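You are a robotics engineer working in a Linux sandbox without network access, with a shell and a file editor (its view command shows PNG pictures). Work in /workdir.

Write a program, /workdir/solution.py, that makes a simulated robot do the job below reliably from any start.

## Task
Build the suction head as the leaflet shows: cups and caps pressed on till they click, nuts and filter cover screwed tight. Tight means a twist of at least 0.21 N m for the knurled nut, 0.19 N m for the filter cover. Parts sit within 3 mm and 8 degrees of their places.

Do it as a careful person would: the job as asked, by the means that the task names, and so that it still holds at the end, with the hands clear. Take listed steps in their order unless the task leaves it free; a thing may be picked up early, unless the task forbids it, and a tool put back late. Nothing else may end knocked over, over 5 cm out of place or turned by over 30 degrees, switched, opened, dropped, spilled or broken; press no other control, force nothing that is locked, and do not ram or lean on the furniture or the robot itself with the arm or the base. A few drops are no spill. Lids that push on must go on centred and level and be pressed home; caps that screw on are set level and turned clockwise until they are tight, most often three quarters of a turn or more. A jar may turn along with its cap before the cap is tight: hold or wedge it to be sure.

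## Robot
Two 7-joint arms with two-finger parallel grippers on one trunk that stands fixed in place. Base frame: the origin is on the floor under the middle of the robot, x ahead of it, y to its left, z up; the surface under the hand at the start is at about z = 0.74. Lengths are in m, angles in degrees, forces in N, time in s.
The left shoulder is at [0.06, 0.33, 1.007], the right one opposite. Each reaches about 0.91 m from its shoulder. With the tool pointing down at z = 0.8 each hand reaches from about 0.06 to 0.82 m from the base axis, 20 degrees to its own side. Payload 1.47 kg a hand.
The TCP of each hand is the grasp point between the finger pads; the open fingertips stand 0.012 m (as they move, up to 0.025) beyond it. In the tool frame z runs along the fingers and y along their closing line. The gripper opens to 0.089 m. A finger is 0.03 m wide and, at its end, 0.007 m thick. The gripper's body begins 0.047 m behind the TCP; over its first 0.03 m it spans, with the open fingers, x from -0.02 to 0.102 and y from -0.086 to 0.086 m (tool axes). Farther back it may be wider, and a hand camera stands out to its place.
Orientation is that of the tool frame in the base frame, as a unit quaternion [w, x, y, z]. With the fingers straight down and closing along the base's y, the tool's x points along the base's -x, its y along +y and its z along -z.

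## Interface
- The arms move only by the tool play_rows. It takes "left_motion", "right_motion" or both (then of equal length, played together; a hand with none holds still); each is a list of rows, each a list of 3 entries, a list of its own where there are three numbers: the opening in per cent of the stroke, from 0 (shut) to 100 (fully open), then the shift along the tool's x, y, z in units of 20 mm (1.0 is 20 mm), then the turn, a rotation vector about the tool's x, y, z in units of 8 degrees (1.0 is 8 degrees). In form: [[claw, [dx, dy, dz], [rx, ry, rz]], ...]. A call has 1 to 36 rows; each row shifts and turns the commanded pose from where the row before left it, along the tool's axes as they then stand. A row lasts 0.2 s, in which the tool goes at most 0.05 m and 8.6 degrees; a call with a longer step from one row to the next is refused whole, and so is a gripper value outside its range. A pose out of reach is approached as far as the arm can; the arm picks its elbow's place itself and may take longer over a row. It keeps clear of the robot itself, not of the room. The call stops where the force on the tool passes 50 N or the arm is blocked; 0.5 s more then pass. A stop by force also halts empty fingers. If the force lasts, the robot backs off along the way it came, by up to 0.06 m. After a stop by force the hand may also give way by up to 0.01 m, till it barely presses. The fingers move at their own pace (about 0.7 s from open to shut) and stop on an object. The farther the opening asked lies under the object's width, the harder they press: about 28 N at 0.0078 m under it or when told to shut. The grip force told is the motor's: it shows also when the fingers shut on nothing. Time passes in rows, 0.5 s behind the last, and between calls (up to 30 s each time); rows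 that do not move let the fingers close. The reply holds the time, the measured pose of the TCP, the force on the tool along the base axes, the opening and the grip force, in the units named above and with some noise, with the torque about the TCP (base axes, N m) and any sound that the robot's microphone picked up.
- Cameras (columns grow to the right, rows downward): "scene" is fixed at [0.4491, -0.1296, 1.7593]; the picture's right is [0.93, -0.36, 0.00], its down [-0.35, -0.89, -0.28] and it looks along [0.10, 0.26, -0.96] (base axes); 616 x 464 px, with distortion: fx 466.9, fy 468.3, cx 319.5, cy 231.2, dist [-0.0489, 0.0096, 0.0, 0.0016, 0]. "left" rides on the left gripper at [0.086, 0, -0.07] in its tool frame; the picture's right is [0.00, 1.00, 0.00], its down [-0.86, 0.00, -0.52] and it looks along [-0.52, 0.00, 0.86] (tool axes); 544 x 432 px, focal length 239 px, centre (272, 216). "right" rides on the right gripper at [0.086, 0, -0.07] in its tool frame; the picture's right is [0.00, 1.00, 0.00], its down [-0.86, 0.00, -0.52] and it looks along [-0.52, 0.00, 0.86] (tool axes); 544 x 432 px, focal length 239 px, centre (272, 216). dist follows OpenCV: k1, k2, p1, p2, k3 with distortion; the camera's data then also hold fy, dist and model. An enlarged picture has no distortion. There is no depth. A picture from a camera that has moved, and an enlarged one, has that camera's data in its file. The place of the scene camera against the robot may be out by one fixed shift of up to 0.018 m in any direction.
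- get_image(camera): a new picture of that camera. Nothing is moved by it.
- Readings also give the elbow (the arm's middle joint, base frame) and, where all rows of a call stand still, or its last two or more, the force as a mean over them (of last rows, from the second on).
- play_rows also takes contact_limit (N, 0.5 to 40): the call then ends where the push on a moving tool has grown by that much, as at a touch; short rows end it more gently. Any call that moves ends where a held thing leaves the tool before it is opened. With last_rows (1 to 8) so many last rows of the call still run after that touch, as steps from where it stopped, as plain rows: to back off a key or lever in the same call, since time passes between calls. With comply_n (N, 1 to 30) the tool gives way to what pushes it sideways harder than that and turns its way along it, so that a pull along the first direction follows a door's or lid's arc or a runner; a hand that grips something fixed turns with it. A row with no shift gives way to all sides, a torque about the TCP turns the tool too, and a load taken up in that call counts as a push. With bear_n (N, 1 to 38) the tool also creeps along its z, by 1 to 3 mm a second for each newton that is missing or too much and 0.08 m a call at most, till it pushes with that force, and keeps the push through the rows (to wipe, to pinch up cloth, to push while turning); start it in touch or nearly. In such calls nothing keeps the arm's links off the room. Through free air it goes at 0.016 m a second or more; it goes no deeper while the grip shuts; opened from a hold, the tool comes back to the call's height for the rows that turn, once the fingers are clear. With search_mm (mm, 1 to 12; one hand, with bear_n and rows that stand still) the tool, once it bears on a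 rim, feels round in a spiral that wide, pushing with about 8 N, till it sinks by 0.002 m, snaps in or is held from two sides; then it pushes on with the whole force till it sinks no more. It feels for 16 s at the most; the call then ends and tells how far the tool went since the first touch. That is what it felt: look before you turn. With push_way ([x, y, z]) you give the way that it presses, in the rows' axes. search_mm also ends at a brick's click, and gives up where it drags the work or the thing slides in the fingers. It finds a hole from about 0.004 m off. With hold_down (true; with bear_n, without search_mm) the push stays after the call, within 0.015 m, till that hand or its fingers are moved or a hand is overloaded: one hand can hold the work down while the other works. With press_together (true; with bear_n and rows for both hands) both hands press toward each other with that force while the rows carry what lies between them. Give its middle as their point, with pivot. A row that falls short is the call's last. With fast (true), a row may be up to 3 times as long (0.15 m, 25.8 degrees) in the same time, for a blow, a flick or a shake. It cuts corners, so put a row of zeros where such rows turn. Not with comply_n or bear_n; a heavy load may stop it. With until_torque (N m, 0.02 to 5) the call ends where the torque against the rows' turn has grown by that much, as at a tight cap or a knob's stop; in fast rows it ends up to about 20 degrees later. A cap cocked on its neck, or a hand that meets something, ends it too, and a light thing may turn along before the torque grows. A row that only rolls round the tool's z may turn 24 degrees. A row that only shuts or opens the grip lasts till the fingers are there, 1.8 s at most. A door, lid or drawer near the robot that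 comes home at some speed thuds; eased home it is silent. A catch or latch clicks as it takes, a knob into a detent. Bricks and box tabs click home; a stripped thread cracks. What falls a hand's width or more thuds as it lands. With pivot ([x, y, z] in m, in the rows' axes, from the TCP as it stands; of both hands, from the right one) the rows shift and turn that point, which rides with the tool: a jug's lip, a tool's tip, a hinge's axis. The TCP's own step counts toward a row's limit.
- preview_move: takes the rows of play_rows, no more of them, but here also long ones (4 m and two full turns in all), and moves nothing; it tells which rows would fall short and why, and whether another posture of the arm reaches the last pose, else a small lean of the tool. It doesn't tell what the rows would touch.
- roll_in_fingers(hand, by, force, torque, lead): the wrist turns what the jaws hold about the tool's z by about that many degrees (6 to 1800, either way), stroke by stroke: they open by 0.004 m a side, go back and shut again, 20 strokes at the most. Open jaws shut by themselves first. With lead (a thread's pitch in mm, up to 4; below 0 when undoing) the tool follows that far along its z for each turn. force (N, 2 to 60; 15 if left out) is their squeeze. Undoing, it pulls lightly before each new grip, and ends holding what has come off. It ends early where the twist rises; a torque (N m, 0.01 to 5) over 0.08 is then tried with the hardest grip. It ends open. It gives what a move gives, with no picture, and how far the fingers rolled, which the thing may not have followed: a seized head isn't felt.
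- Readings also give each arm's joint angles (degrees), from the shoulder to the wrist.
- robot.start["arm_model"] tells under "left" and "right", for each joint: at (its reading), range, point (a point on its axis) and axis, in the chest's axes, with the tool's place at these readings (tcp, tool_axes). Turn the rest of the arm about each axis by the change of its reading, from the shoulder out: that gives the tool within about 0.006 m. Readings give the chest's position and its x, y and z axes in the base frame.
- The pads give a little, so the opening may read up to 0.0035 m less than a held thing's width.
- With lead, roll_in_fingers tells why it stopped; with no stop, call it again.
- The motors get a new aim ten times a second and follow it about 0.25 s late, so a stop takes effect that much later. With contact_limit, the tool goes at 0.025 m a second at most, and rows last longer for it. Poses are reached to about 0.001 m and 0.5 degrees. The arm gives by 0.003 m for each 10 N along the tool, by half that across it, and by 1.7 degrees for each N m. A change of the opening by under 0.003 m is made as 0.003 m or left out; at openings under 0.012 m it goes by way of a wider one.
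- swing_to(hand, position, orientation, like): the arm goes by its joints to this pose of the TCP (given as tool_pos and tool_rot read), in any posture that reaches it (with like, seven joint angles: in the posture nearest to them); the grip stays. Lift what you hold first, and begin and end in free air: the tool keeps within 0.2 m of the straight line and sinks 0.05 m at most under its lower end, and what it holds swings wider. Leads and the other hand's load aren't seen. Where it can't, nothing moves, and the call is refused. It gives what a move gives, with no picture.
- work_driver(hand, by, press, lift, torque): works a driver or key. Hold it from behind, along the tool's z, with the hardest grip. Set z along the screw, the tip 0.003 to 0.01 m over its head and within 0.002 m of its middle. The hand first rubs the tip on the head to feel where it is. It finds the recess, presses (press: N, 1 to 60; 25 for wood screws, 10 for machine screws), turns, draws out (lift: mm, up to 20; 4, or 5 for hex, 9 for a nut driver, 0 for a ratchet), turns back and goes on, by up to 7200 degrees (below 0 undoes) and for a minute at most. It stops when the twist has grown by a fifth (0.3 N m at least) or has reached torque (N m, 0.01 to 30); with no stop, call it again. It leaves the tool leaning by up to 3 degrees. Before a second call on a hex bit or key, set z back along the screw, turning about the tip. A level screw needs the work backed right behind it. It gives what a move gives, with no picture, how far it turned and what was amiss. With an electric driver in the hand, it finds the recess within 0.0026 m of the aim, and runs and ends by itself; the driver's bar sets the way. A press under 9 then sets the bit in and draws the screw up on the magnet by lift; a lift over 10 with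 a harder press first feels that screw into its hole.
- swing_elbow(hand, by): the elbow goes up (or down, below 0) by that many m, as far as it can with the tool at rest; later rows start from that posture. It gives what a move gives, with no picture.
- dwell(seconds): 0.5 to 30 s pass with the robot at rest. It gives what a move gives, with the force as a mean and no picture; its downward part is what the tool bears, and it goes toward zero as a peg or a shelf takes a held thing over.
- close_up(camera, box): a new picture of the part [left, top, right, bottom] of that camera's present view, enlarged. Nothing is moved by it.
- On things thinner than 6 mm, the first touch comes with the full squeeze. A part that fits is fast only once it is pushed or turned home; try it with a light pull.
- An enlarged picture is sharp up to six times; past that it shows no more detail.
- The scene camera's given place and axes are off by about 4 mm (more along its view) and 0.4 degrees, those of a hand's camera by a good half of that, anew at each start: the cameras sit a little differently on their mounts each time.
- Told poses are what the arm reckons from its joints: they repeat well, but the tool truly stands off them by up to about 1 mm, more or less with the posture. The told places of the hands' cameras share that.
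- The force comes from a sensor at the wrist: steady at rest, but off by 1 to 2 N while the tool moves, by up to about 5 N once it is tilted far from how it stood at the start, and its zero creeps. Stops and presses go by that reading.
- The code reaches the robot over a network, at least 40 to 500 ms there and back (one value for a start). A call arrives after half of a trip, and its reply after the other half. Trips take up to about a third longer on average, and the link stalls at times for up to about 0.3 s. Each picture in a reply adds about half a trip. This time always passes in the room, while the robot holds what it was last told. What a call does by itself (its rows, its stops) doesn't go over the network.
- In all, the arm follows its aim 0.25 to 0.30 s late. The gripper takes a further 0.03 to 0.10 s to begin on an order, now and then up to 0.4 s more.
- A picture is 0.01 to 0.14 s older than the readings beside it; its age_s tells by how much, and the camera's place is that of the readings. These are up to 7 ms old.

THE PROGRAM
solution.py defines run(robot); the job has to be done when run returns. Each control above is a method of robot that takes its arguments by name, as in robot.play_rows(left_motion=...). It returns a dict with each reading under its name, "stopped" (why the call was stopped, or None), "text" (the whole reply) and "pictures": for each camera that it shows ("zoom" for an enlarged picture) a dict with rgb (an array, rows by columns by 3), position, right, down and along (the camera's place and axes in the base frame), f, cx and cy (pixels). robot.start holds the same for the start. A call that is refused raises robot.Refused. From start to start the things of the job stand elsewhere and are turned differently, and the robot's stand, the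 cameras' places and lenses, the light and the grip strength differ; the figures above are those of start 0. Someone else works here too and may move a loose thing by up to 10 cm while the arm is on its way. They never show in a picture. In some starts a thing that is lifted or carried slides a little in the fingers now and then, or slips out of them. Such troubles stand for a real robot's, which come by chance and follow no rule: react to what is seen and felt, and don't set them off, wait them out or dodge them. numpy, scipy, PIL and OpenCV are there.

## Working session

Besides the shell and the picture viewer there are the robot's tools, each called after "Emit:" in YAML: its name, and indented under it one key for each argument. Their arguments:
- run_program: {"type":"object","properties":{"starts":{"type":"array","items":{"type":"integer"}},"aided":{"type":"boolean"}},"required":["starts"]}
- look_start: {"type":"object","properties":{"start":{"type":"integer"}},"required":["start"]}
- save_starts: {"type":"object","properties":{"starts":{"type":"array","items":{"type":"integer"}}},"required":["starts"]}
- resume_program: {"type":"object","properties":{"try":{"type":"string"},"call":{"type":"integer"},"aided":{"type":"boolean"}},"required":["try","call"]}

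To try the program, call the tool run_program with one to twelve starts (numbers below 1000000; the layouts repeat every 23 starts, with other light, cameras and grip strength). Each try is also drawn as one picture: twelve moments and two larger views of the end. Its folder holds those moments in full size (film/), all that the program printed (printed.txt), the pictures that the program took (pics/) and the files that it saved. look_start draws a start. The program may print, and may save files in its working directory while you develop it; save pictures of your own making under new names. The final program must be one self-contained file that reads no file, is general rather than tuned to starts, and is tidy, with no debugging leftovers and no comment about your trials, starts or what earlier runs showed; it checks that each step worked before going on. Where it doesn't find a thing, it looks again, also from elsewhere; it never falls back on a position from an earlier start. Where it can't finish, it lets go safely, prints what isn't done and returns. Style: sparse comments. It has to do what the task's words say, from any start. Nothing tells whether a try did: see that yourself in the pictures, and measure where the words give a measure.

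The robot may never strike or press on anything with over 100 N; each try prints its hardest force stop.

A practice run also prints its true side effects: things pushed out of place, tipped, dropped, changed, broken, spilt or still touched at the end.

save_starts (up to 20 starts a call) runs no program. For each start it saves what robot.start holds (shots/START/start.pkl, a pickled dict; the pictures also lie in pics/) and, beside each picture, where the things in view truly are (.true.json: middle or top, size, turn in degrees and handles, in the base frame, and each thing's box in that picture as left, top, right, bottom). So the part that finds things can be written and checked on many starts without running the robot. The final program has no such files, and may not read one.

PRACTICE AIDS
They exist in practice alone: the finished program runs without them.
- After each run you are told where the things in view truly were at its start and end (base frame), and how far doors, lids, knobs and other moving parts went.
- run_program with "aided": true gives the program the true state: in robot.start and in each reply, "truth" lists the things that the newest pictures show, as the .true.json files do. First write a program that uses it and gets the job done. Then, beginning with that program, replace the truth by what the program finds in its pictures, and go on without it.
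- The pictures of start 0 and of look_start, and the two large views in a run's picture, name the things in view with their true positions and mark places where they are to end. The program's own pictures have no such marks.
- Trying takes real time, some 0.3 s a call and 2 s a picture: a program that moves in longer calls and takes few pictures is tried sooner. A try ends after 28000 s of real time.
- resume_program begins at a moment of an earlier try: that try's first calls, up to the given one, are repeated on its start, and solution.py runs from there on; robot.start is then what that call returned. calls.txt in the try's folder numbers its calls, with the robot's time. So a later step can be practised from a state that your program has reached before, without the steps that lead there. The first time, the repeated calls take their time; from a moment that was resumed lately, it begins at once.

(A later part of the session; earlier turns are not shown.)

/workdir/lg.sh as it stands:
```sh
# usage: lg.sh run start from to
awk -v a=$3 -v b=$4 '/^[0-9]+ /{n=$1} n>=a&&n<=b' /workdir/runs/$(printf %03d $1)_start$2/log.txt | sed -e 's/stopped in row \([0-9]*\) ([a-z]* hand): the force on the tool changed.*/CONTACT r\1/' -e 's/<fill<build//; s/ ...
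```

Emit:
run_program:
  starts: [104,105,106,107,108,109,110,111]

```text
start 104: the program ran to its end; ended at 1225 s after 563 calls; force stops 0; side effects: none; picture: runs/013_start104/film.png
truly, at the start (base frame, m): spacer ring middle [0.619, 0.506, 0.746], turned 155.0 degrees; spacer ring middle [0.852, 0.36, 0.746], turned -74.0 degrees; spacer ring middle [0.76, 0.144, 0.746], turned -84.0 degrees; spacer ring middle [0.612, 0.307, 0.746], turned 46.0 degrees; stop bar middle [0.774, -0.012, 0.748], turned -38.0 degrees; air filter middle [0.796, -0.091, 0.757], turned -164.0 degrees; suction cup middle [0.602, -0.224, 0.757], turned -115.0 degrees; suction cup middle [0.79, -0.213, 0.757], turned 155.0 degrees; suction cup middle [0.688, -0.054, 0.757], turned -158.0 degrees; suction cup middle [0.466, -0.166, 0.757], turned -160.0 degrees; blanking cap middle [0.492, -0.114, 0.748], turned -7.0 degrees; knurled nut middle [0.37, 0.298, 0.748], turned 94.0 degrees; blanking cap middle [0.523, 0.224, 0.748], turned -177.0 degrees; knurled nut middle [0.728, 0.254, 0.748], turned -62.0 degrees; filter cover middle [0.49, 0.011, 0.766], turned 31.0 degrees
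truly, at the end (base frame, m): spacer ring middle [0.571, 0.065, 0.789], turned 157.0 degrees; spacer ring middle [0.631, 0.065, 0.789], turned -67.0 degrees; spacer ring middle [0.571, 0.185, 0.789], turned -100.0 degrees; spacer ring middle [0.63, 0.184, 0.789], turned 89.0 degrees; stop bar middle [0.6, 0.245, 0.786], turned -90.0 degrees; air filter middle [0.601, -0.015, 0.804], turned -164.0 degrees; suction cup middle [0.63, 0.065, 0.812], turned -111.0 degrees; suction cup middle [0.57, 0.065, 0.812], turned -39.0 degrees; suction cup middle [0.63, 0.185, 0.812], turned -159.0 degrees; suction cup middle [0.57, 0.185, 0.812], turned -159.0 degrees; blanking cap middle [0.63, 0.125, 0.797], turned 170.0 degrees; knurled nut middle [0.566, 0.245, 0.802], turned 115.0 degrees; blanking cap middle [0.57, 0.125, 0.797], turned 80.0 degrees; knurled nut middle [0.634, 0.245, 0.802], turned -87.0 degrees; filter cover middle [0.6, -0.015, 0.805], turned 157.0 degrees
[450] Setback: the suction cup slipped out of the fingers.
[460] The suction cup is not where it was; looking again.
[484] Setback: no clear way leads there.
[563] The suction head is built.

start 105: the program ran to its end; ended at 1240 s after 683 calls; force stops 0; side effects: none; picture: runs/013_start105/film.png
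truly, at the start (base frame, m): spacer ring middle [0.511, -0.148, 0.746], turned -130.0 degrees; spacer ring middle [0.692, 0.128, 0.746], turned 152.0 degrees; spacer ring middle [0.778, 0.008, 0.746], turned 86.0 degrees; spacer ring middle [0.733, -0.166, 0.746], turned 167.0 degrees; stop bar middle [0.589, 0.228, 0.748], turned -135.0 degrees; air filter middle [0.772, -0.407, 0.757], turned -152.0 degrees; suction cup middle [0.4, -0.246, 0.757], turned 20.0 degrees; suction cup middle [0.556, -0.237, 0.757], turned -36.0 degrees; suction cup middle [0.731, -0.264, 0.757], turned -169.0 degrees; suction cup middle [0.573, -0.361, 0.757], turned -18.0 degrees; blanking cap middle [0.678, 0.05, 0.748], turned 85.0 degrees; knurled nut middle [0.629, 0.354, 0.748], turned -136.0 degrees; blanking cap middle [0.707, -0.311, 0.748], turned -168.0 degrees; knurled nut middle [0.694, -0.085, 0.748], turned -175.0 degrees; filter cover middle [0.476, -0.221, 0.766], turned -43.0 degrees
truly, at the end (base frame, m): spacer ring middle [0.57, 0.035, 0.789], turned -130.0 degrees; spacer ring middle [0.63, 0.035, 0.789], turned 153.0 degrees; spacer ring middle [0.57, -0.085, 0.789], turned 86.0 degrees; spacer ring middle [0.63, -0.085, 0.789], turned -96.0 degrees; stop bar middle [0.6, 0.095, 0.786], turned -90.0 degrees; air filter middle [0.6, -0.165, 0.804], turned -136.0 degrees; suction cup middle [0.63, 0.035, 0.812], turned 30.0 degrees; suction cup middle [0.57, -0.085, 0.812], turned -64.0 degrees; suction cup middle [0.63, -0.085, 0.812], turned -28.0 degrees; suction cup middle [0.57, 0.035, 0.812], turned -8.0 degrees; blanking cap middle [0.57, -0.025, 0.797], turned -76.0 degrees; knurled nut middle [0.634, 0.095, 0.802], turned -168.0 degrees; blanking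 cap middle [0.63, -0.025, 0.797], turned 55.0 degrees; knurled nut middle [0.566, 0.095, 0.802], turned 163.0 degrees; filter cover middle [0.477, -0.218, 0.766], turned -45.0 degrees
[296] The spacer ring is not where it was; looking again.
[351] Setback: the suction cup slipped out of the fingers.
[403] The suction cup has not found its seat; feeling for it.
[505] The suction cup has not found its seat; feeling for it.
[549] Setback: the fingers did not close on the filter cover.
[562] Setback: the fingers did not close on the filter cover.
[575] Setback: the fingers did not close on the filter cover.
[588] The filter cover is not where it was; looking again.
[606] Setback: the fingers did not close on the filter cover.
[625] Setback: the fingers did not close on the filter cover.
[644] Setback: the fingers did not close on the filter cover.
[663] Setback: the fingers did not close on the filter cover.
[682] Setback: the fingers did not close on the filter cover.
[682] Stopping: the filter cover could not be fitted.
[683] Not done: filter cover.

start 106: the program ran to its end; ended at 1166 s after 619 calls; force stops 0; side effects: none; picture: runs/013_start106/film.png
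truly, at the start (base frame, m): spacer ring middle [0.391, 0.266, 0.746], turned -94.0 degrees; spacer ring middle [0.764, -0.092, 0.746], turned -80.0 degrees; spacer ring middle [0.783, -0.045, 0.746], turned -84.0 degrees; spacer ring middle [0.798, 0.127, 0.746], turned -46.0 degrees; stop bar middle [0.715, -0.195, 0.748], turned -167.0 degrees; air filter middle [0.433, -0.346, 0.757], turned 81.0 degrees; suction cup middle [0.556, -0.182, 0.758], turned -164.0 degrees; suction cup middle [0.622, -0.24, 0.757], turned -112.0 degrees; suction cup middle [0.507, 0.071, 0.757], turned 36.0 degrees; suction cup middle [0.765, -0.353, 0.757], turned 141.0 degrees; blanking cap middle [0.393, 0.071, 0.748], turned -50.0 degrees; knurled nut middle [0.424, -0.05, 0.748], turned 95.0 degrees; blanking cap middle [0.335, -0.11, 0.748], turned 51.0 degrees; knurled nut middle [0.661, 0.201, 0.748], turned -103.0 degrees; filter cover middle [0.566, -0.316, 0.766], turned -12.0 degrees
truly, at the end (base frame, m): spacer ring middle [0.57, -0.035, 0.789], turned -95.0 degrees; spacer ring middle [0.63, -0.035, 0.789], turned -80.0 degrees; spacer ring middle [0.57, 0.084, 0.789], turned -85.0 degrees; spacer ring middle [0.631, 0.085, 0.789], turned -61.0 degrees; stop bar middle [0.6, 0.145, 0.786], turned -90.0 degrees; air filter middle [0.601, -0.115, 0.804], turned 81.0 degrees; suction cup middle [0.57, -0.035, 0.812], turned -176.0 degrees; suction cup middle [0.57, 0.085, 0.812], turned -109.0 degrees; suction cup middle [0.63, 0.085, 0.812], turned 33.0 degrees; suction cup middle [0.63, -0.035, 0.812], turned 144.0 degrees; blanking cap middle [0.63, 0.025, 0.797], turned 131.0 degrees; knurled nut middle [0.566, 0.145, 0.802], turned 105.0 degrees; blanking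 cap middle [0.57, 0.025, 0.797], turned -129.0 degrees; knurled nut middle [0.634, 0.145, 0.802], turned -171.0 degrees; filter cover middle [0.6, -0.272, 0.766], turned -13.0 degrees
[265] The spacer ring has not found its seat; feeling for it.
[331] The suction cup has not found its seat; feeling for it.
[369] The suction cup has not found its seat; feeling for it.
[394] Setback: the suction cup has slid in the fingers.
[491] The filter cover is not where it was; looking again.
[497] The filter cover is not where it was; looking again.
[515] Setback: the fingers did not close on the filter cover.
[528] Setback: the fingers did not close on the filter cover.
[541] Setback: the fingers did not close on the filter cover.
[554] Setback: the fingers did not close on the filter cover.
[561] The filter cover is not where it was; looking again.
[579] Setback: the fingers did not close on the filter cover.
[592] Setback: the fingers did not close on the filter cover.
[605] Setback: the fingers did not close on the filter cover.
[618] Setback: the fingers did not close on the filter cover.
[618] Stopping: the filter cover could not be fitted.
[619] Not done: filter cover.

start 107: the program ran to its end; ended at 1123 s after 643 calls; force stops 0; side effects: none; picture: runs/013_start107/film.png
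truly, at the start (base frame, m): spacer ring middle [0.389, -0.053, 0.746], turned 174.0 degrees; spacer ring middle [0.695, 0.297, 0.746], turned -81.0 degrees; spacer ring middle [0.743, -0.057, 0.746], turned 146.0 degrees; spacer ring middle [0.66, 0.16, 0.746], turned 170.0 degrees; stop bar middle [0.793, 0.232, 0.748], turned 91.0 degrees; air filter middle [0.73, -0.411, 0.757], turned -71.0 degrees; suction cup middle [0.511, 0.025, 0.757], turned -120.0 degrees; suction cup middle [0.627, -0.376, 0.757], turned -68.0 degrees; suction cup middle [0.591, -0.314, 0.757], turned 36.0 degrees; suction cup middle [0.316, -0.264, 0.757], turned 26.0 degrees; blanking cap middle [0.567, 0.157, 0.748], turned -78.0 degrees; knurled nut middle [0.496, 0.174, 0.748], turned 40.0 degrees; blanking cap middle [0.453, -0.153, 0.748], turned -158.0 degrees; knurled nut middle [0.532, 0.091, 0.748], turned -16.0 degrees; filter cover middle [0.741, -0.22, 0.766], turned 110.0 degrees
truly, at the end (base frame, m): spacer ring middle [0.57, -0.085, 0.789], turned -80.0 degrees; spacer ring middle [0.571, 0.035, 0.789], turned 147.0 degrees; spacer ring middle [0.63, 0.035, 0.789], turned 171.0 degrees; stop bar middle [0.6, 0.095, 0.786], turned 90.0 degrees; air filter middle [0.6, -0.165, 0.804], turned -69.0 degrees; suction cup middle [0.63, 0.035, 0.812], turned -108.0 degrees; suction cup middle [0.63, -0.085, 0.812], turned -79.0 degrees; suction cup middle [0.57, 0.035, 0.812], turned 36.0 degrees; suction cup middle [0.57, -0.085, 0.812], turned 30.0 degrees; blanking cap middle [0.57, -0.025, 0.797], turned 89.0 degrees; knurled nut middle [0.634, 0.095, 0.802], turned 19.0 degrees; blanking cap middle [0.63, -0.025, 0.797], turned 54.0 degrees; knurled nut middle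 [0.566, 0.095, 0.802], turned -42.0 degrees; filter cover middle [0.741, -0.219, 0.766], turned 108.0 degrees
[410] Setback: the suction cup slipped out of the fingers.
[467] The suction cup has not found its seat; feeling for it.
[551] Setback: the fingers did not close on the filter cover.
[564] Setback: the fingers did not close on the filter cover.
[577] Setback: the fingers did not close on the filter cover.
[590] Setback: the fingers did not close on the filter cover.
[603] Setback: the fingers did not close on the filter cover.
[616] Setback: the fingers did not close on the filter cover.
[629] Setback: the fingers did not close on the filter cover.
[642] Setback: the fingers did not close on the filter cover.
[642] Stopping: the filter cover could not be fitted.
[643] Not done: filter cover.

start 108: the program ran to its end; ended at 1149 s after 607 calls; force stops 0; side effects: none; picture: runs/013_start108/film.png
truly, at the start (base frame, m): spacer ring middle [0.77, 0.091, 0.746], turned 10.0 degrees; spacer ring middle [0.704, 0.126, 0.746], turned -82.0 degrees; spacer ring middle [0.482, 0.247, 0.746], turned -11.0 degrees; spacer ring middle [0.774, 0.343, 0.746], turned 165.0 degrees; stop bar middle [0.861, 0.275, 0.748], turned 124.0 degrees; air filter middle [0.551, -0.206, 0.757], turned -52.0 degrees; suction cup middle [0.721, -0.227, 0.757], turned 173.0 degrees; suction cup middle [0.772, -0.143, 0.757], turned 16.0 degrees; suction cup middle [0.612, -0.398, 0.757], turned 114.0 degrees; suction cup middle [0.432, 0.025, 0.757], turned 155.0 degrees; blanking cap middle [0.658, 0.249, 0.748], turned -122.0 degrees; knurled nut middle [0.402, 0.227, 0.748], turned 144.0 degrees; blanking cap middle [0.483, -0.142, 0.748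], turned 106.0 degrees; knurled nut middle [0.7, 0.182, 0.748], turned -98.0 degrees; filter cover middle [0.726, 0.008, 0.766], turned -161.0 degrees
truly, at the end (base frame, m): spacer ring middle [0.63, -0.036, 0.789], turned 9.0 degrees; spacer ring middle [0.63, 0.085, 0.789], turned -86.0 degrees; spacer ring middle [0.57, 0.085, 0.789], turned -9.0 degrees; spacer ring middle [0.57, -0.035, 0.789], turned 165.0 degrees; stop bar middle [0.6, 0.145, 0.786], turned 90.0 degrees; air filter middle [0.6, -0.115, 0.804], turned -52.0 degrees; suction cup middle [0.57, 0.085, 0.812], turned 172.0 degrees; suction cup middle [0.63, 0.085, 0.812], turned 18.0 degrees; suction cup middle [0.63, -0.035, 0.812], turned 123.0 degrees; suction cup middle [0.57, -0.035, 0.812], turned -176.0 degrees; blanking cap middle [0.57, 0.025, 0.797], turned 41.0 degrees; knurled nut middle [0.566, 0.145, 0.802], turned 76.0 degrees; blanking cap middle [0.63, 0.025, 0.797], turned -31.0 degrees; knurled nut middle [0.634, 0.145, 0.802], turned -123.0 degrees; filter cover middle [0.726, 0.008, 0.766], turned -164.0 degrees
[170] Setback: the fingers did not close on the blanking cap.
[372] The suction cup has not found its seat; feeling for it.
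[515] Setback: the fingers did not close on the filter cover.
[528] Setback: the fingers did not close on the filter cover.
[541] Setback: the fingers did not close on the filter cover.
[554] Setback: the fingers did not close on the filter cover.
[567] Setback: the fingers did not close on the filter cover.
[580] Setback: the fingers did not close on the filter cover.
[593] Setback: the fingers did not close on the filter cover.
[606] Setback: the fingers did not close on the filter cover.
[606] Stopping: the filter cover could not be fitted.
[607] Not done: filter cover.

start 109: the program ran to its end; ended at 1153 s after 613 calls; force stops 0; side effects: none; picture: runs/013_start109/film.png
truly, at the start (base frame, m): spacer ring middle [0.691, 0.133, 0.746], turned -17.0 degrees; spacer ring middle [0.577, 0.112, 0.746], turned 42.0 degrees; spacer ring middle [0.856, 0.044, 0.746], turned 31.0 degrees; spacer ring middle [0.763, 0.241, 0.746], turned -38.0 degrees; stop bar middle [0.412, -0.077, 0.748], turned 27.0 degrees; air filter middle [0.853, -0.153, 0.757], turned 153.0 degrees; suction cup middle [0.517, -0.181, 0.757], turned 173.0 degrees; suction cup middle [0.558, -0.13, 0.757], turned 3.0 degrees; suction cup middle [0.747, -0.257, 0.757], turned 79.0 degrees; suction cup middle [0.598, -0.421, 0.757], turned -171.0 degrees; blanking cap middle [0.554, -0.032, 0.748], turned -177.0 degrees; knurled nut middle [0.748, -0.099, 0.748], turned -165.0 degrees; blanking cap middle [0.571, 0.031, 0.748], turned -77.0 degrees; knurled nut middle [0.452, 0.262, 0.748], turned -146.0 degrees; filter cover middle [0.816, -0.05, 0.766], turned -119.0 degrees
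truly, at the end (base frame, m): spacer ring middle [0.681, -0.015, 0.789], turned -1.0 degrees; spacer ring middle [0.62, -0.016, 0.789], turned 36.0 degrees; spacer ring middle [0.62, -0.135, 0.789], turned 66.0 degrees; spacer ring middle [0.68, -0.135, 0.789], turned -39.0 degrees; stop bar middle [0.651, 0.045, 0.786], turned -90.0 degrees; air filter middle [0.651, -0.215, 0.804], turned -177.0 degrees; suction cup middle [0.62, -0.015, 0.812], turned 172.0 degrees; suction cup middle [0.68, -0.015, 0.812], turned 4.0 degrees; suction cup middle [0.68, -0.135, 0.812], turned 87.0 degrees; suction cup middle [0.62, -0.135, 0.812], turned -168.0 degrees; blanking cap middle [0.68, -0.075, 0.797], turned 64.0 degrees; knurled nut middle [0.616, 0.045, 0.802], turned 172.0 degrees; blanking cap middle [0.62, -0.075, 0.797], turned 56.0 degrees; knurled nut middle [0.684, 0.045, 0.802], turned -170.0 degrees; filter cover middle [0.816, -0.05, 0.766], turned -120.0 degrees
[65] Setback: the stop bar slipped out of the fingers.
[303] The spacer ring has not found its seat; feeling for it.
[521] Setback: the fingers did not close on the filter cover.
[534] Setback: the fingers did not close on the filter cover.
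[547] Setback: the fingers did not close on the filter cover.
[560] Setback: the fingers did not close on the filter cover.
[573] Setback: the fingers did not close on the filter cover.
[586] Setback: the fingers did not close on the filter cover.
[599] Setback: the fingers did not close on the filter cover.
[612] Setback: the fingers did not close on the filter cover.
[612] Stopping: the filter cover could not be fitted.
[613] Not done: filter cover.

start 110: the program ran to its end; ended at 1017 s after 499 calls; force stops 0; side effects: none; picture: runs/013_start110/film.png
truly, at the start (base frame, m): spacer ring middle [0.801, 0.063, 0.746], turned 71.0 degrees; spacer ring middle [0.769, 0.357, 0.746], turned 61.0 degrees; spacer ring middle [0.447, 0.03, 0.746], turned 153.0 degrees; spacer ring middle [0.698, 0.134, 0.746], turned -170.0 degrees; stop bar middle [0.497, 0.337, 0.748], turned -40.0 degrees; air filter middle [0.537, -0.214, 0.757], turned 180.0 degrees; suction cup middle [0.629, -0.297, 0.757], turned 121.0 degrees; suction cup middle [0.687, -0.304, 0.757], turned 100.0 degrees; suction cup middle [0.374, -0.356, 0.757], turned -91.0 degrees; suction cup middle [0.51, -0.153, 0.757], turned 111.0 degrees; blanking cap middle [0.735, 0.048, 0.748], turned 171.0 degrees; knurled nut middle [0.708, 0.31, 0.748], turned -121.0 degrees; blanking cap middle [0.51, 0.243, 0.748], turned 169.0 degrees; knurled nut middle [0.743, 0.138, 0.748], turned 80.0 degrees; filter cover middle [0.656, -0.199, 0.766], turned 86.0 degrees
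truly, at the end (base frame, m): spacer ring middle [0.63, 0.014, 0.789], turned 71.0 degrees; spacer ring middle [0.571, 0.014, 0.789], turned 61.0 degrees; spacer ring middle [0.57, 0.134, 0.789], turned 153.0 degrees; spacer ring middle [0.629, 0.135, 0.789], turned -170.0 degrees; stop bar middle [0.6, 0.196, 0.786], turned -90.0 degrees; air filter middle [0.6, -0.065, 0.804], turned 180.0 degrees; suction cup middle [0.57, 0.135, 0.812], turned 107.0 degrees; suction cup middle [0.63, 0.015, 0.812], turned 99.0 degrees; suction cup middle [0.57, 0.015, 0.812], turned -92.0 degrees; suction cup middle [0.63, 0.135, 0.812], turned 108.0 degrees; blanking cap middle [0.57, 0.075, 0.797], turned 10.0 degrees; knurled nut middle [0.566, 0.195, 0.802], turned 170.0 degrees; blanking cap middle [0.63, 0.075, 0.797], turned -101.0 degrees; knurled nut middle [0.634, 0.195, 0.802], turned 57.0 degrees; filter cover middle [0.6, -0.065, 0.805], turned 95.0 degrees
[60] Setback: the fingers did not close on the stop bar.
[499] The suction head is built.

start 111: the program ran to its end; ended at 1251 s after 573 calls; force stops 0; side effects: none; picture: runs/013_start111/film.png
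truly, at the start (base frame, m): spacer ring middle [0.52, 0.103, 0.746], turned -151.0 degrees; spacer ring middle [0.596, 0.297, 0.746], turned 166.0 degrees; spacer ring middle [0.663, 0.319, 0.746], turned -45.0 degrees; spacer ring middle [0.788, 0.177, 0.746], turned 169.0 degrees; stop bar middle [0.754, 0.002, 0.748], turned 84.0 degrees; air filter middle [0.725, -0.338, 0.757], turned 165.0 degrees; suction cup middle [0.424, -0.087, 0.757], turned 40.0 degrees; suction cup middle [0.424, -0.354, 0.757], turned 141.0 degrees; suction cup middle [0.765, -0.218, 0.757], turned -152.0 degrees; suction cup middle [0.693, -0.263, 0.757], turned 129.0 degrees; blanking cap middle [0.762, 0.229, 0.748], turned 135.0 degrees; knurled nut middle [0.478, 0.036, 0.748], turned 98.0 degrees; blanking cap middle [0.734, 0.127, 0.748], turned 54.0 degrees; knurled nut middle [0.59, 0.349, 0.748], turned -123.0 degrees; filter cover middle [0.492, -0.084, 0.766], turned -70.0 degrees
truly, at the end (base frame, m): spacer ring middle [0.63, 0.085, 0.789], turned -150.0 degrees; spacer ring middle [0.57, -0.035, 0.789], turned -44.0 degrees; spacer ring middle [0.63, -0.036, 0.789], turned 169.0 degrees; stop bar middle [0.601, 0.144, 0.786], turned 90.0 degrees; air filter middle [0.601, -0.115, 0.804], turned 164.0 degrees; suction cup middle [0.63, 0.085, 0.812], turned 30.0 degrees; suction cup middle [0.57, -0.035, 0.812], turned 142.0 degrees; suction cup middle [0.57, 0.085, 0.812], turned -144.0 degrees; suction cup middle [0.63, -0.035, 0.812], turned 130.0 degrees; blanking cap middle [0.63, 0.025, 0.797], turned -17.0 degrees; knurled nut middle [0.634, 0.145, 0.802], turned 72.0 degrees; blanking cap middle [0.57, 0.025, 0.797], turned -171.0 degrees; knurled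 nut middle [0.566, 0.145, 0.802], turned -101.0 degrees; filter cover middle [0.492, -0.084, 0.766], turned -73.0 degrees
[159] The blanking cap has not found its seat; feeling for it.
[220] The blanking cap has not found its seat; feeling for it.
[238] Setback: the fingers did not close on the spacer ring.
[481] Setback: the fingers did not close on the filter cover.
[494] Setback: the fingers did not close on the filter cover.
[507] Setback: the fingers did not close on the filter cover.
[520] Setback: the fingers did not close on the filter cover.
[533] Setback: the fingers did not close on the filter cover.
[546] Setback: the fingers did not close on the filter cover.
[559] Setback: the fingers did not close on the filter cover.
[572] Setback: the fingers did not close on the filter cover.
[572] Stopping: the filter cover could not be fitted.
[573] Not done: filter cover.
```

```bash
cd /workdir; for s in 104 105 106 107 108 109 110 111; do echo "== $s"; f=runs/013_start$s/log.txt; grep "  slide" $f | awk '{printf "%s:%s ", substr($3,1,3), $4}'; echo; grep "  share" $f | awk '$4<0.9{printf "%s:%s ", substr($3,1,3), $4}'; grep "  turned" $f | tr '\n' ';'; grep -c "NOT ON" $f; tail -2 $f | sed 's/.*Plate//' | sed 's/np.float64//'| tr '\n' ' '; echo;  done; sh lg.sh 13 107 540 553
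```

```text
== 104
bar:-0.5 nut:0.1 nut:0.0 cap:0.4 cap:-1.5 cup:0.2 cup:-0.1 cup:0.2 cup:-0.1 fil:-0.3 
cup:0.00 cov:0.73   turned 2173 torque 0.270;  turned 2133 torque 0.320;  turned 1273 torque 0.350;0
(xy=array([0.6001, 0.1246]), yaw=(-0.08688259676986158)) (xy=array([0.6003, 0.1249]), yaw=(-0.00887525159846592)) 
== 105
bar:-0.2 nut:-0.1 nut:-0.3 cap:0.2 cap:0.7 cup:0.3 cup:0.6 cup:-0.8 cup:-0.3 fil:-0.6 
cup:0.00   turned 2129 torque 0.270;  turned 2183 torque 0.310;0
(xy=array([ 0.5997, -0.0254]), yaw=(-0.14755284436155552)) (xy=array([ 0.5997, -0.0248]), yaw=(0.16014720280295436)) 
== 106
bar:-0.7 nut:0.4 nut:0.4 cap:0.5 cap:0.8 cup:0.3 cup:0.1 cup:13.3 cup:0.2 cup:-0.5 fil:-0.5 
  turned 2183 torque 0.300;  turned 2144 torque 0.310;0
(xy=array([0.5999, 0.0254]), yaw=(-0.04199442056810078)) (xy=array([0.5999, 0.0251]), yaw=(0.10364494943814592)) 
== 107
bar:-0.3 nut:0.3 nut:-0.6 cap:-0.1 cap:1.1 cup:1.0 cup:0.4 cup:0.2 cup:0.4 fil:-0.0 
cup:0.00   turned 2132 torque 0.320;  turned 2139 torque 0.330;0
(xy=array([ 0.6   , -0.0251]), yaw=(-0.06614681127812423)) (xy=array([ 0.6002, -0.0251]), yaw=(-0.04787344300116396)) 
== 108
bar:-0.3 nut:0.1 nut:-0.6 cap:0.4 cap:-0.1 cup:1.1 cup:-0.4 cup:0.3 cup:-0.4 fil:0.3 
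  turned 2132 torque 0.270;  turned 2139 torque 0.270;0
(xy=array([0.5997, 0.0248]), yaw=(-0.04221562044997915)) (xy=array([0.6008, 0.0237]), yaw=(-0.19303999295689953)) 
== 109
bar:-0.2 nut:-0.5 nut:-0.3 cap:-0.4 cap:-0.3 cup:0.4 cup:-0.6 cup:0.2 cup:0.3 fil:0.0 
bar:0.00   turned 2182 torque 0.270;  turned 2163 torque 0.310;0
(xy=array([ 0.6499, -0.0747]), yaw=(0.02543940308786444)) (xy=array([ 0.65  , -0.0747]), yaw=(0.005052043019974571)) 
== 110
bar:-0.4 nut:0.2 nut:1.0 cap:0.0 cap:0.0 cup:0.4 cup:0.0 cup:-0.0 cup:-0.7 fil:-0.6 
cov:0.67   turned 2133 torque 0.270;  turned 2139 torque 0.300;  turned 1160 torque 0.320;0
(xy=array([0.5993, 0.0744]), yaw=(-0.08417716214981963)) (xy=array([0.5999, 0.0755]), yaw=(0.02350055715294188)) 
== 111
bar:-0.7 nut:0.6 nut:0.1 cap:0.0 cap:0.3 cup:-0.5 cup:0.5 cup:-0.5 cup:-0.6 fil:-0.4 
  turned 2182 torque 0.280;  turned 2142 torque 0.290;0
(xy=array([0.6   , 0.0246]), yaw=(-0.06768160096827136)) (xy=array([0.5999, 0.0244]), yaw=(0.011542863631439654)) 
540 t983 r look<is_on [ 0.6003 -0.1655 0.8846] F [-0.3, -0.1, -0.4] Tz 0.01 g 0.0334 0.2 [16, 22, 2, 101, -1, 56, 17] 
541 r look<is_on pic 72
 share air filter 1.00
## Fitted: air filter.
 plan ('right', 'cover [ 0.7416 -0.2217 0.7665] up1.0 d0.9', array([ 0.7416, -0.2217, 0.785 ]), 'toolz', array([ 0., 0., -1.]), 'cost 0.2') True 0.0s
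542 t985 r grip<approach [ 0.6003 -0.1655 0.8847] F [0.0, -0.2, -0.3] Tz 0.01 g 0.0889 0.0 
543 t987 r swing<travel<approach [ 0.7418 -0.222 0.845 ] F [-0.1, 0.1, -0.5] Tz 0.01 g 0.0889 0.1 [9, 53, 0, 58, 0, 69, 9] 
544 t988 r look<approach [ 0.7415 -0.2218 0.8448] F [0.0, 0.1, -0.6] Tz 0.01 g 0.0889 0.1 [9, 53, 0, 58, 0, 69, 9] 
545 r look<approach pic 73
 seen in 73 cover [ 0.7388 -0.22 0.7665] up1.0 d0.7 missing []
 plan ('right', 'cover [ 0.7388 -0.22 0.7665] up1.0 d0.7', array([ 0.7388, -0.22 , 0.785 ]), 'toolz', array([ 0., 0., -1.]), 'cost -0.4') True 0.0s
546 t989 r move<go<take [ 0.7395 -0.2205 0.8458] F [-0.2, 0.1, -0.4] Tz 0.01 g 0.0581 0.1 
547 t990 r grip<take [ 0.7395 -0.2205 0.8457] F [-0.2, 0.1, -0.3] Tz 0.01 g 0.0581 0.1 
548 t994 r move<feel<take [ 0.7389 -0.2201 0.7852] F [-0.1, 0.0, -0.1] Tz 0.01 g 0.0581 0.0 
549 t996 r grip<take [ 0.7389 -0.2201 0.7853] F [-0.2, 0.1, -0.1] Tz 0.01 g 0.041 27.8 
550 t997 r grip<take [ 0.7389 -0.2201 0.7853] F [0.0, 0.2, -0.1] Tz 0.01 g 0.0585 0.0 
551 t998 r move<lift<take [ 0.7388 -0.2199 0.8452] F [0.0, 0.0, -0.2] Tz 0.01 g 0.0585 0.1 
## Setback: the fingers did not close on the filter cover.
552 t1000 r grip<recover [ 0.7388 -0.22 0.8451] F [-0.2, 0.1, -0.3] Tz 0.02 g 0.0889 0.0 
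553 t1001 r move<lift<recover [ 0.7382 -0.22 0.9194] F [-0.1, -0.2, -0.6] Tz 0.01 g 0.0889 0.0 
```

```bash
cd /workdir && sh lg.sh 13 104 443 500 150 | grep -v "look<.*F \["
```

```text
443 t956 r grip<take [ 0.7892 -0.2135 0.7765] F [0.2, -0.2, 2.9] Tz 0.0 g 0.0281 5.1 
444 t958 r move<lift<take [ 0.7897 -0.2131 0.8351] F [0.6, -0.6, -0.3] Tz 0.0 g 0.0281 5.5 
445 t960 r move<retreat<travel [ 0.7882 -0.2136 0.8952] F [0.9, 0.1, 0.1] Tz -0.01 g 0.0281 5.0 
446 t963 r move<retreat<travel [ 0.6013 -0.2436 0.9793] F [0.4, -0.4, -0.3] Tz 0.0 g 0.0255 0.1 ['heard: thud, thud', 'stopped in row 9 (right hand): 
447 t964 r grip<regain<fit [ 0.6014 -0.2432 0.9796] F [0.8, -0.6, 0.0] Tz -0.01 g 0.0437 0.0 ['heard: thud']
448 t967 r swing<travel<regain<fit [0.5697 0.0636 0.8915] F [0.4, -0.2, -0.2] Tz -0.01 g 0.0437 0.1 [38, 34, 1, 83, -5, 58, 41] 
450 r look<is_on<regain<fit pic 61
 share suction cup 0.00
## Setback: the suction cup slipped out of the fingers.
451 t971 r grip<recover [0.5693 0.0648 0.8915] F [0.4, -0.4, 0.0] Tz 0.0 g 0.0889 0.2 
452 t972 r move<lift<recover [0.5693 0.0646 0.9203] F [0.8, -0.2, -0.1] Tz -0.02 g 0.0889 0.1 
454 r look<recover pic 62
 seen in 62 cup [0.4306 0.0252 0.757 ] up0.0 d0.8; cover [0.4882 0.0115 0.7665] up1.0 d1.6 missing []
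 plan ('left', 'cup [0.4306 0.0252 0.757 ] up0.0 d0.8', array([0.418 , 0.0176, 0.7673]), 'toolz', array([ 0.74, 0.45, -0.5 ]), 'cost 1.0') False 0.0s
455 t977 r swing<travel<park<use [ 0.2993 -0.6002 1.0192] F [0.5, -0.5, -0.4] Tz 0.0 g 0.0889 0.0 [-49, -23, 0, 131, 0, 72, -49] 
456 t979 l grip<approach [0.2998 0.6005 1.0197] F [0.8, 0.1, 0.4] Tz 0.0 g 0.0885 0.0 
457 t984 l swing<travel<approach [0.4178 0.0177 0.8474] F [0.7, 0.2, 0.1] Tz 0.07 g 0.0885 0.1 [64, 20, 0, 126, -68, 69, 143] 
458 t985 l move<go<travel [0.4178 0.0172 0.8276] F [0.9, 0.1, 0.8] Tz 0.09 g 0.0885 0.1 
460 l look<approach pic 63
 seen in 63 cover [0.4926 0.011 0.7665] up1.0 d0.5 missing ['suction cup']
## The suction cup is not where it was; looking again.
461 t988 l move<lift<approach [0.4174 0.018 0.9069] F [0.8, 0.6, 0.1] Tz 0.03 g 0.0885 0.0 
463 l look<approach pic 64
 seen in 64 cup [0.4268 0.0245 0.757 ] up0.0 d1.3; filter [ 0.7945 -0.0917 0.757 ] up1.0 d1.4 missing []
 plan ('left', 'cup [0.4268 0.0245 0.757 ] up0.0 d1.3', array([0.4178, 0.0182, 0.771 ]), 'toolz', array([ 0.41, 0.28, -0.87]), 'cost 1.4') False 0.0s
464 t996 l swing<travel<approach [0.4176 0.0182 0.8314] F [0.8, 0.4, 0.1] Tz 0.04 g 0.0885 0.0 [49, 13, 3, 128, -45, 47, -60] 
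466 l look<approach pic 65
 seen in 65 cup [0.4242 0.0224 0.757 ] up0.0 d0.7 missing []
 plan ('left', 'cup [0.4242 0.0224 0.757 ] up0.0 d0.7', array([0.4152, 0.0162, 0.771 ]), 'toolz', array([ 0.41, 0.28, -0.87]), 'cost 0.5') False 0.0s
467 t999 l move<go<take [0.4148 0.0157 0.8127] F [1.1, 0.5, 0.0] Tz 0.04 g 0.046 0.1 
468 t1000 l grip<take [0.4148 0.0157 0.8128] F [1.0, 0.5, 0.0] Tz 0.04 g 0.046 0.0 
469 t1003 l move<feel<take [0.4147 0.0161 0.7712] F [1.1, 0.4, 0.2] Tz 0.06 g 0.046 0.2 
470 t1005 l grip<take [0.4147 0.016 0.7714] F [0.8, 0.3, 0.6] Tz 0.04 g 0.0285 4.7 
471 t1006 l move<lift<take [0.4149 0.0166 0.8312] F [0.9, 0.5, 0.1] Tz 0.03 g 0.0285 5.9 
472 t1008 l move<go<travel [0.4147 0.0165 0.8687] F [0.5, 0.0, 0.1] Tz 0.03 g 0.0285 5.2 
473 swing_to REFUSED it found no way there; nothing moved
474 t1009 l move<go<travel [0.415 0.0165 0.8882] F [0.6, 0.5, -0.4] Tz 0.03 g 0.0285 5.3 
475 swing_to REFUSED it found no way there; nothing moved
476 t1010 l move<go<travel [0.4145 0.0164 0.9183] F [0.7, 0.2, -0.1] Tz 0.04 g 0.0285 4.7 
477 swing_to REFUSED it found no way there; nothing moved
478 t1012 l move<go<travel [0.4144 0.0166 0.9486] F [1.0, 0.2, 0.0] Tz 0.06 g 0.0285 4.7 
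479 swing_to REFUSED it found no way there; nothing moved
480 t1014 l move<go<travel [0.4145 0.0165 0.9884] F [0.7, 0.2, -0.1] Tz 0.04 g 0.0285 4.3 
481 swing_to REFUSED it found no way there; nothing moved
482 t1015 l move<retreat<travel [0.4146 0.0165 0.9883] F [0.6, 0.1, 0.2] Tz 0.04 g 0.0285 4.4 
483 t1016 l move<retreat<travel [0.4146 0.0165 0.9883] F [0.8, 0.2, 0.1] Tz 0.04 g 0.0285 4.7 
484 swing_to REFUSED it found no way there; nothing moved
## Setback: no clear way leads there.
485 t1022 l swing<travel<put_down<recover [ 0.3687 -0.0632 0.8284] F [0.4, 0.2, 0.1] Tz 0.06 g 0.0285 4.9 [72, 49, -2, 79, -37, 99, 145] 
486 t1023 l move<go<put_down [ 0.3696 -0.0628 0.7784] F [0.6, 0.5, 0.4] Tz 0.07 g 0.0285 5.0 
487 t1025 l move<feel<put_down [ 0.3693 -0.0627 0.7733] F [1.1, 0.7, 0.5] Tz 0.1 g 0.0285 5.4 ['CONTACT r5
488 t1027 l move<feel<put_down [ 0.3689 -0.0631 0.7731] F [0.7, 0.4, 0.2] Tz 0.09 g 0.0285 5.0 ['CONTACT r3
489 t1028 l grip<let_go<put_down [ 0.369 -0.063 0.7732] F [0.6, 0.3, 0.3] Tz 0.07 g 0.0456 0.1 
490 t1029 l move<lift<let_go [ 0.3691 -0.0625 0.8327] F [0.7, 0.4, 0.2] Tz 0.08 g 0.0456 0.1 
 plan ('left', 'cup [ 0.3751 -0.05 0.757 ] up1.0 d10.0', array([ 0.3751, -0.05 , 0.774 ]), 'toolz', array([ 0., 0., -1.]), 'cost 0.2') True 0.1s
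491 t1031 l grip<approach [ 0.369 -0.0629 0.833 ] F [0.9, 0.6, 0.2] Tz 0.08 g 0.0889 0.1 
492 t1032 l move<go<travel [ 0.3689 -0.0629 0.8526] F [0.6, 0.4, 0.4] Tz 0.07 g 0.0889 0.0 
493 t1034 l swing<travel<approach [ 0.3748 -0.0498 0.853 ] F [0.9, 0.5, -0.2] Tz 0.01 g 0.0889 0.1 [49, 13, 1, 121, -1, 46, 111] 
494 t1035 l move<go<travel [ 0.3753 -0.0499 0.8345] F [1.1, 0.3, -0.1] Tz 0.0 g 0.0889 0.0 
496 l look<approach pic 66
 seen in 66 cup [ 0.3761 -0.0449 0.757 ] up1.0 d0.3 missing []
 plan ('left', 'cup [ 0.3761 -0.0449 0.757 ] up1.0 d0.3', array([ 0.3761, -0.0449, 0.774 ]), 'toolz', array([ 0., 0., -1.]), 'cost -0.5') True 0.1s
497 t1038 l move<go<take [ 0.3757 -0.0448 0.8156] F [0.6, 0.3, -0.2] Tz 0.01 g 0.046 0.0 
498 t1039 l grip<take [ 0.3755 -0.0448 0.8161] F [0.7, 0.1, 0.4] Tz 0.02 g 0.046 0.1 
499 t1042 l move<feel<take [ 0.3759 -0.0451 0.7748] F [1.0, 0.0, 0.0] Tz 0.01 g 0.046 0.1 
500 t1044 l grip<take [ 0.376 -0.0452 0.7752] F [0.8, 0.0, 1.9] Tz 0.01 g 0.0285 4.0 
```

```bash
cd /workdir && sh lg.sh 13 105 343 360 150 | grep -v "look<.*F \["; echo; sh lg.sh 13 107 401 420 150 | grep -v "look<.*F \[";  echo; sh lg.sh 13 106 386 400 150 | grep -v "look<.*F \["
```

```text
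343 t772 r grip<take [ 0.7305 -0.2632 0.8161] F [-0.1, -0.9, -0.1] Tz 0.01 g 0.0462 0.0 
344 t775 r move<feel<take [ 0.7306 -0.2633 0.7747] F [0.0, -1.0, 0.0] Tz 0.01 g 0.0462 0.0 
345 t776 r grip<take [ 0.7308 -0.263 0.7753] F [0.6, -0.2, 1.8] Tz 0.02 g 0.0252 22.7 
346 t777 r move<lift<take [ 0.73 -0.2634 0.8041] F [-0.6, -1.1, -0.4] Tz 0.01 g 0.0292 13.1 ['stopped in row 2 (right hand): the held thing left the t
347 t779 r swing<travel<insert<fit [0.6297 0.0359 0.8762] F [0.1, -1.0, -0.1] Tz 0.01 g 0.0258 0.1 [31, 48, 2, 62, -2, 70, 4] ['stopped (right hand): 
348 t780 r grip<regain<fit [0.6297 0.0358 0.876 ] F [-0.1, -0.8, 0.3] Tz 0.01 g 0.0439 0.0 
349 t781 r move<go<travel [0.6304 0.0355 0.8903] F [0.2, -1.0, 0.1] Tz 0.01 g 0.0439 0.0 
351 r look<is_on<regain<fit pic 53
 share suction cup 0.00
## Setback: the suction cup slipped out of the fingers.
352 t784 r grip<recover [0.6303 0.0356 0.89 ] F [0.0, -1.1, -0.2] Tz 0.01 g 0.0887 0.0 
353 t785 r move<lift<recover [0.6303 0.0354 0.9198] F [0.0, -1.1, -0.1] Tz 0.0 g 0.0887 0.0 
355 r look<recover pic 54
 seen in 54 cup [ 0.7351 -0.0831 0.757 ] up0.0 d0.6; cup [ 0.3996 -0.2479 0.757 ] up1.0 d4.6 missing []
 plan ('right', 'cup [ 0.3996 -0.2479 0.757 ] up1.0 d4.6', array([ 0.3996, -0.2479, 0.774 ]), 'toolz', array([ 0., 0., -1.]), 'cost 0.0') True 0.7s
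356 t790 r swing<travel<approach [ 0.3994 -0.2483 0.834 ] F [0.4, -1.1, 0.1] Tz 0.01 g 0.0887 0.1 [16, -10, -2, 152, -1, 37, -16] 
358 r look<approach pic 55
 seen in 55 cup [ 0.3999 -0.2464 0.757 ] up1.0 d0.2; cover [ 0.4752 -0.2205 0.7665] up1.0 d0.6 missing []
 plan ('right', 'cup [ 0.3999 -0.2464 0.757 ] up1.0 d0.2', array([ 0.3999, -0.2464, 0.774 ]), 'toolz', array([ 0., 0., -1.]), 'cost -0.4') True 0.4s
359 t794 r move<go<take [ 0.3996 -0.2464 0.8158] F [0.0, -1.0, 0.2] Tz 0.01 g 0.0456 0.1 
360 t795 r grip<take [ 0.3995 -0.2465 0.8158] F [0.2, -1.0, 0.0] Tz 0.01 g 0.0456 0.0 

401 t811 r move<go<take [ 0.5904 -0.314 0.8158] F [-0.2, 0.1, -0.3] Tz 0.02 g 0.0464 0.1 
402 t812 r grip<take [ 0.5904 -0.314 0.8159] F [-0.2, 0.2, -0.2] Tz 0.02 g 0.0464 0.1 
403 t814 r move<feel<take [ 0.5905 -0.3138 0.7742] F [-0.2, -0.2, 0.0] Tz 0.02 g 0.0464 0.0 
404 t816 r grip<take [ 0.5903 -0.3137 0.7752] F [-0.7, 0.2, 2.3] Tz 0.02 g 0.0236 19.5 
405 t817 r move<lift<take [ 0.5903 -0.3138 0.7954] F [-0.2, -0.2, -0.2] Tz 0.01 g 0.027 7.8 ['stopped in row 2 (right hand): the held thing left the t
406 t818 r move<go<travel [ 0.5907 -0.3136 0.8561] F [-0.2, 0.1, 0.0] Tz 0.01 g 0.0251 0.1 ['stopped in row 3 (right hand): the held thing left the to
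407 t819 r grip<regain<fit [ 0.5905 -0.3136 0.8558] F [-0.4, 0.2, -0.3] Tz 0.01 g 0.0445 0.0 
408 t822 r swing<travel<regain<fit [0.5707 0.0341 0.8901] F [-0.2, 0.1, 0.0] Tz 0.02 g 0.0445 0.1 [35, 34, 0, 82, 0, 64, 36] 
410 r look<is_on<regain<fit pic 56
 share suction cup 0.00
## Setback: the suction cup slipped out of the fingers.
411 t825 r grip<recover [0.57 0.0353 0.8901] F [-0.4, 0.0, 0.0] Tz 0.01 g 0.0889 0.0 
412 t826 r move<lift<recover [0.5695 0.0351 0.9202] F [-0.4, -0.1, -0.5] Tz 0.01 g 0.0889 0.1 
414 r look<recover pic 57
 seen in 57 missing ['suction cup']
415 t830 r swing<travel<overview<search [ 0.49 -0.0992 1.0201] F [-0.3, 0.0, -0.1] Tz 0.03 g 0.0889 0.0 [33, -7, -2, 120, -9, 56, 36] 
417 r look<overview<search<recover pic 58
418 t833 r swing<travel<overview<search [ 0.7096 -0.0991 1.0204] F [-0.1, 0.2, -0.3] Tz 0.03 g 0.0889 0.0 [22, 22, 0, 90, -18, 40, 33] 
420 r look<overview<search<recover pic 59
 seen in 58 cup [ 0.6271 -0.3766 0.757 ] up1.0 d0.5; cup [ 0.5926 -0.3137 0.757 ] up1.0 d0.8 missing []
 seen in 59 cup [ 0.6271 -0.3766 0.757 ] up1.0 d0.5; cover [ 0.7416 -0.2217 0.7665] up1.0 d0.9; filter [ 0.7304 -0.4105 0.757 ] up1.0 d0.9 missing []
 plan ('right', 'cup [ 0.5926 -0.3137 0.757 ] up1.0 d0.8', array([ 0.5926, -0.3137, 0.774 ]), 'toolz', array([ 0., 0., -1.]), 'cost 0.1') True 0.1s

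386 r look<approach pic 56
 seen in 56 cup [ 0.7652 -0.3527 0.757 ] up1.0 d0.2 missing []
 plan ('right', 'cup [ 0.7652 -0.3527 0.757 ] up1.0 d0.2', array([ 0.7652, -0.3527, 0.774 ]), 'toolz', array([ 0., 0., -1.]), 'cost 0.3') True 0.5s
387 t844 r move<go<take [ 0.7648 -0.3526 0.8162] F [0.4, 0.4, 0.4] Tz -0.02 g 0.0464 0.0 
388 t845 r grip<take [ 0.7648 -0.3526 0.8163] F [0.2, 0.2, 0.3] Tz -0.01 g 0.0464 0.1 
389 t848 r move<feel<take [ 0.7647 -0.3526 0.7741] F [0.2, 0.3, 0.3] Tz -0.01 g 0.0464 0.1 
390 t849 r grip<take [ 0.7648 -0.3524 0.7745] F [0.2, 0.4, 1.1] Tz -0.02 g 0.0271 6.1 
391 t850 r move<lift<take [ 0.7645 -0.3523 0.8144] F [0.7, 0.5, 0.1] Tz -0.01 g 0.0276 5.7 ['stopped in row 3 (right hand): the held thing left the to
392 t852 r swing<travel<insert<fit [ 0.629 -0.0349 0.8748] F [1.0, 0.1, 0.5] Tz -0.02 g 0.0307 11.5 [27, 39, 0, 78, 0, 64, 28] 
394 r look<has_slid<insert<fit pic 57
 slide suction cup 13.3
## Setback: the suction cup has slid in the fingers.
395 t856 r swing<travel<put_down<recover [0.4239 0.0004 0.8343] F [0.6, 0.3, 0.3] Tz -0.02 g 0.0324 18.9 [38, 15, 4, 122, -2, 43, 43] 
396 t857 r move<go<put_down [0.4248 0.0006 0.789 ] F [-2.5, -1.6, 9.5] Tz -0.03 g 0.0324 18.9 
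397 t858 r move<go<put_down [0.4264 0.0018 0.7885] F [-2.5, -1.4, 15.9] Tz -0.03 g 0.0324 19.3 
398 t859 r move<go<put_down [0.4253 0.0005 0.7854] F [-2.0, -1.4, 17.0] Tz -0.02 g 0.0319 18.7 
399 t862 r move<feel<put_down [0.4263 0.0004 0.77 ] F [0.1, 0.2, 16.5] Tz -0.02 g 0.0316 17.8 
400 t863 r grip<let_go<put_down [0.4259 0. 0.7697] F [0.4, 0.1, 0.5] Tz -0.01 g 0.0456 0.1 
```

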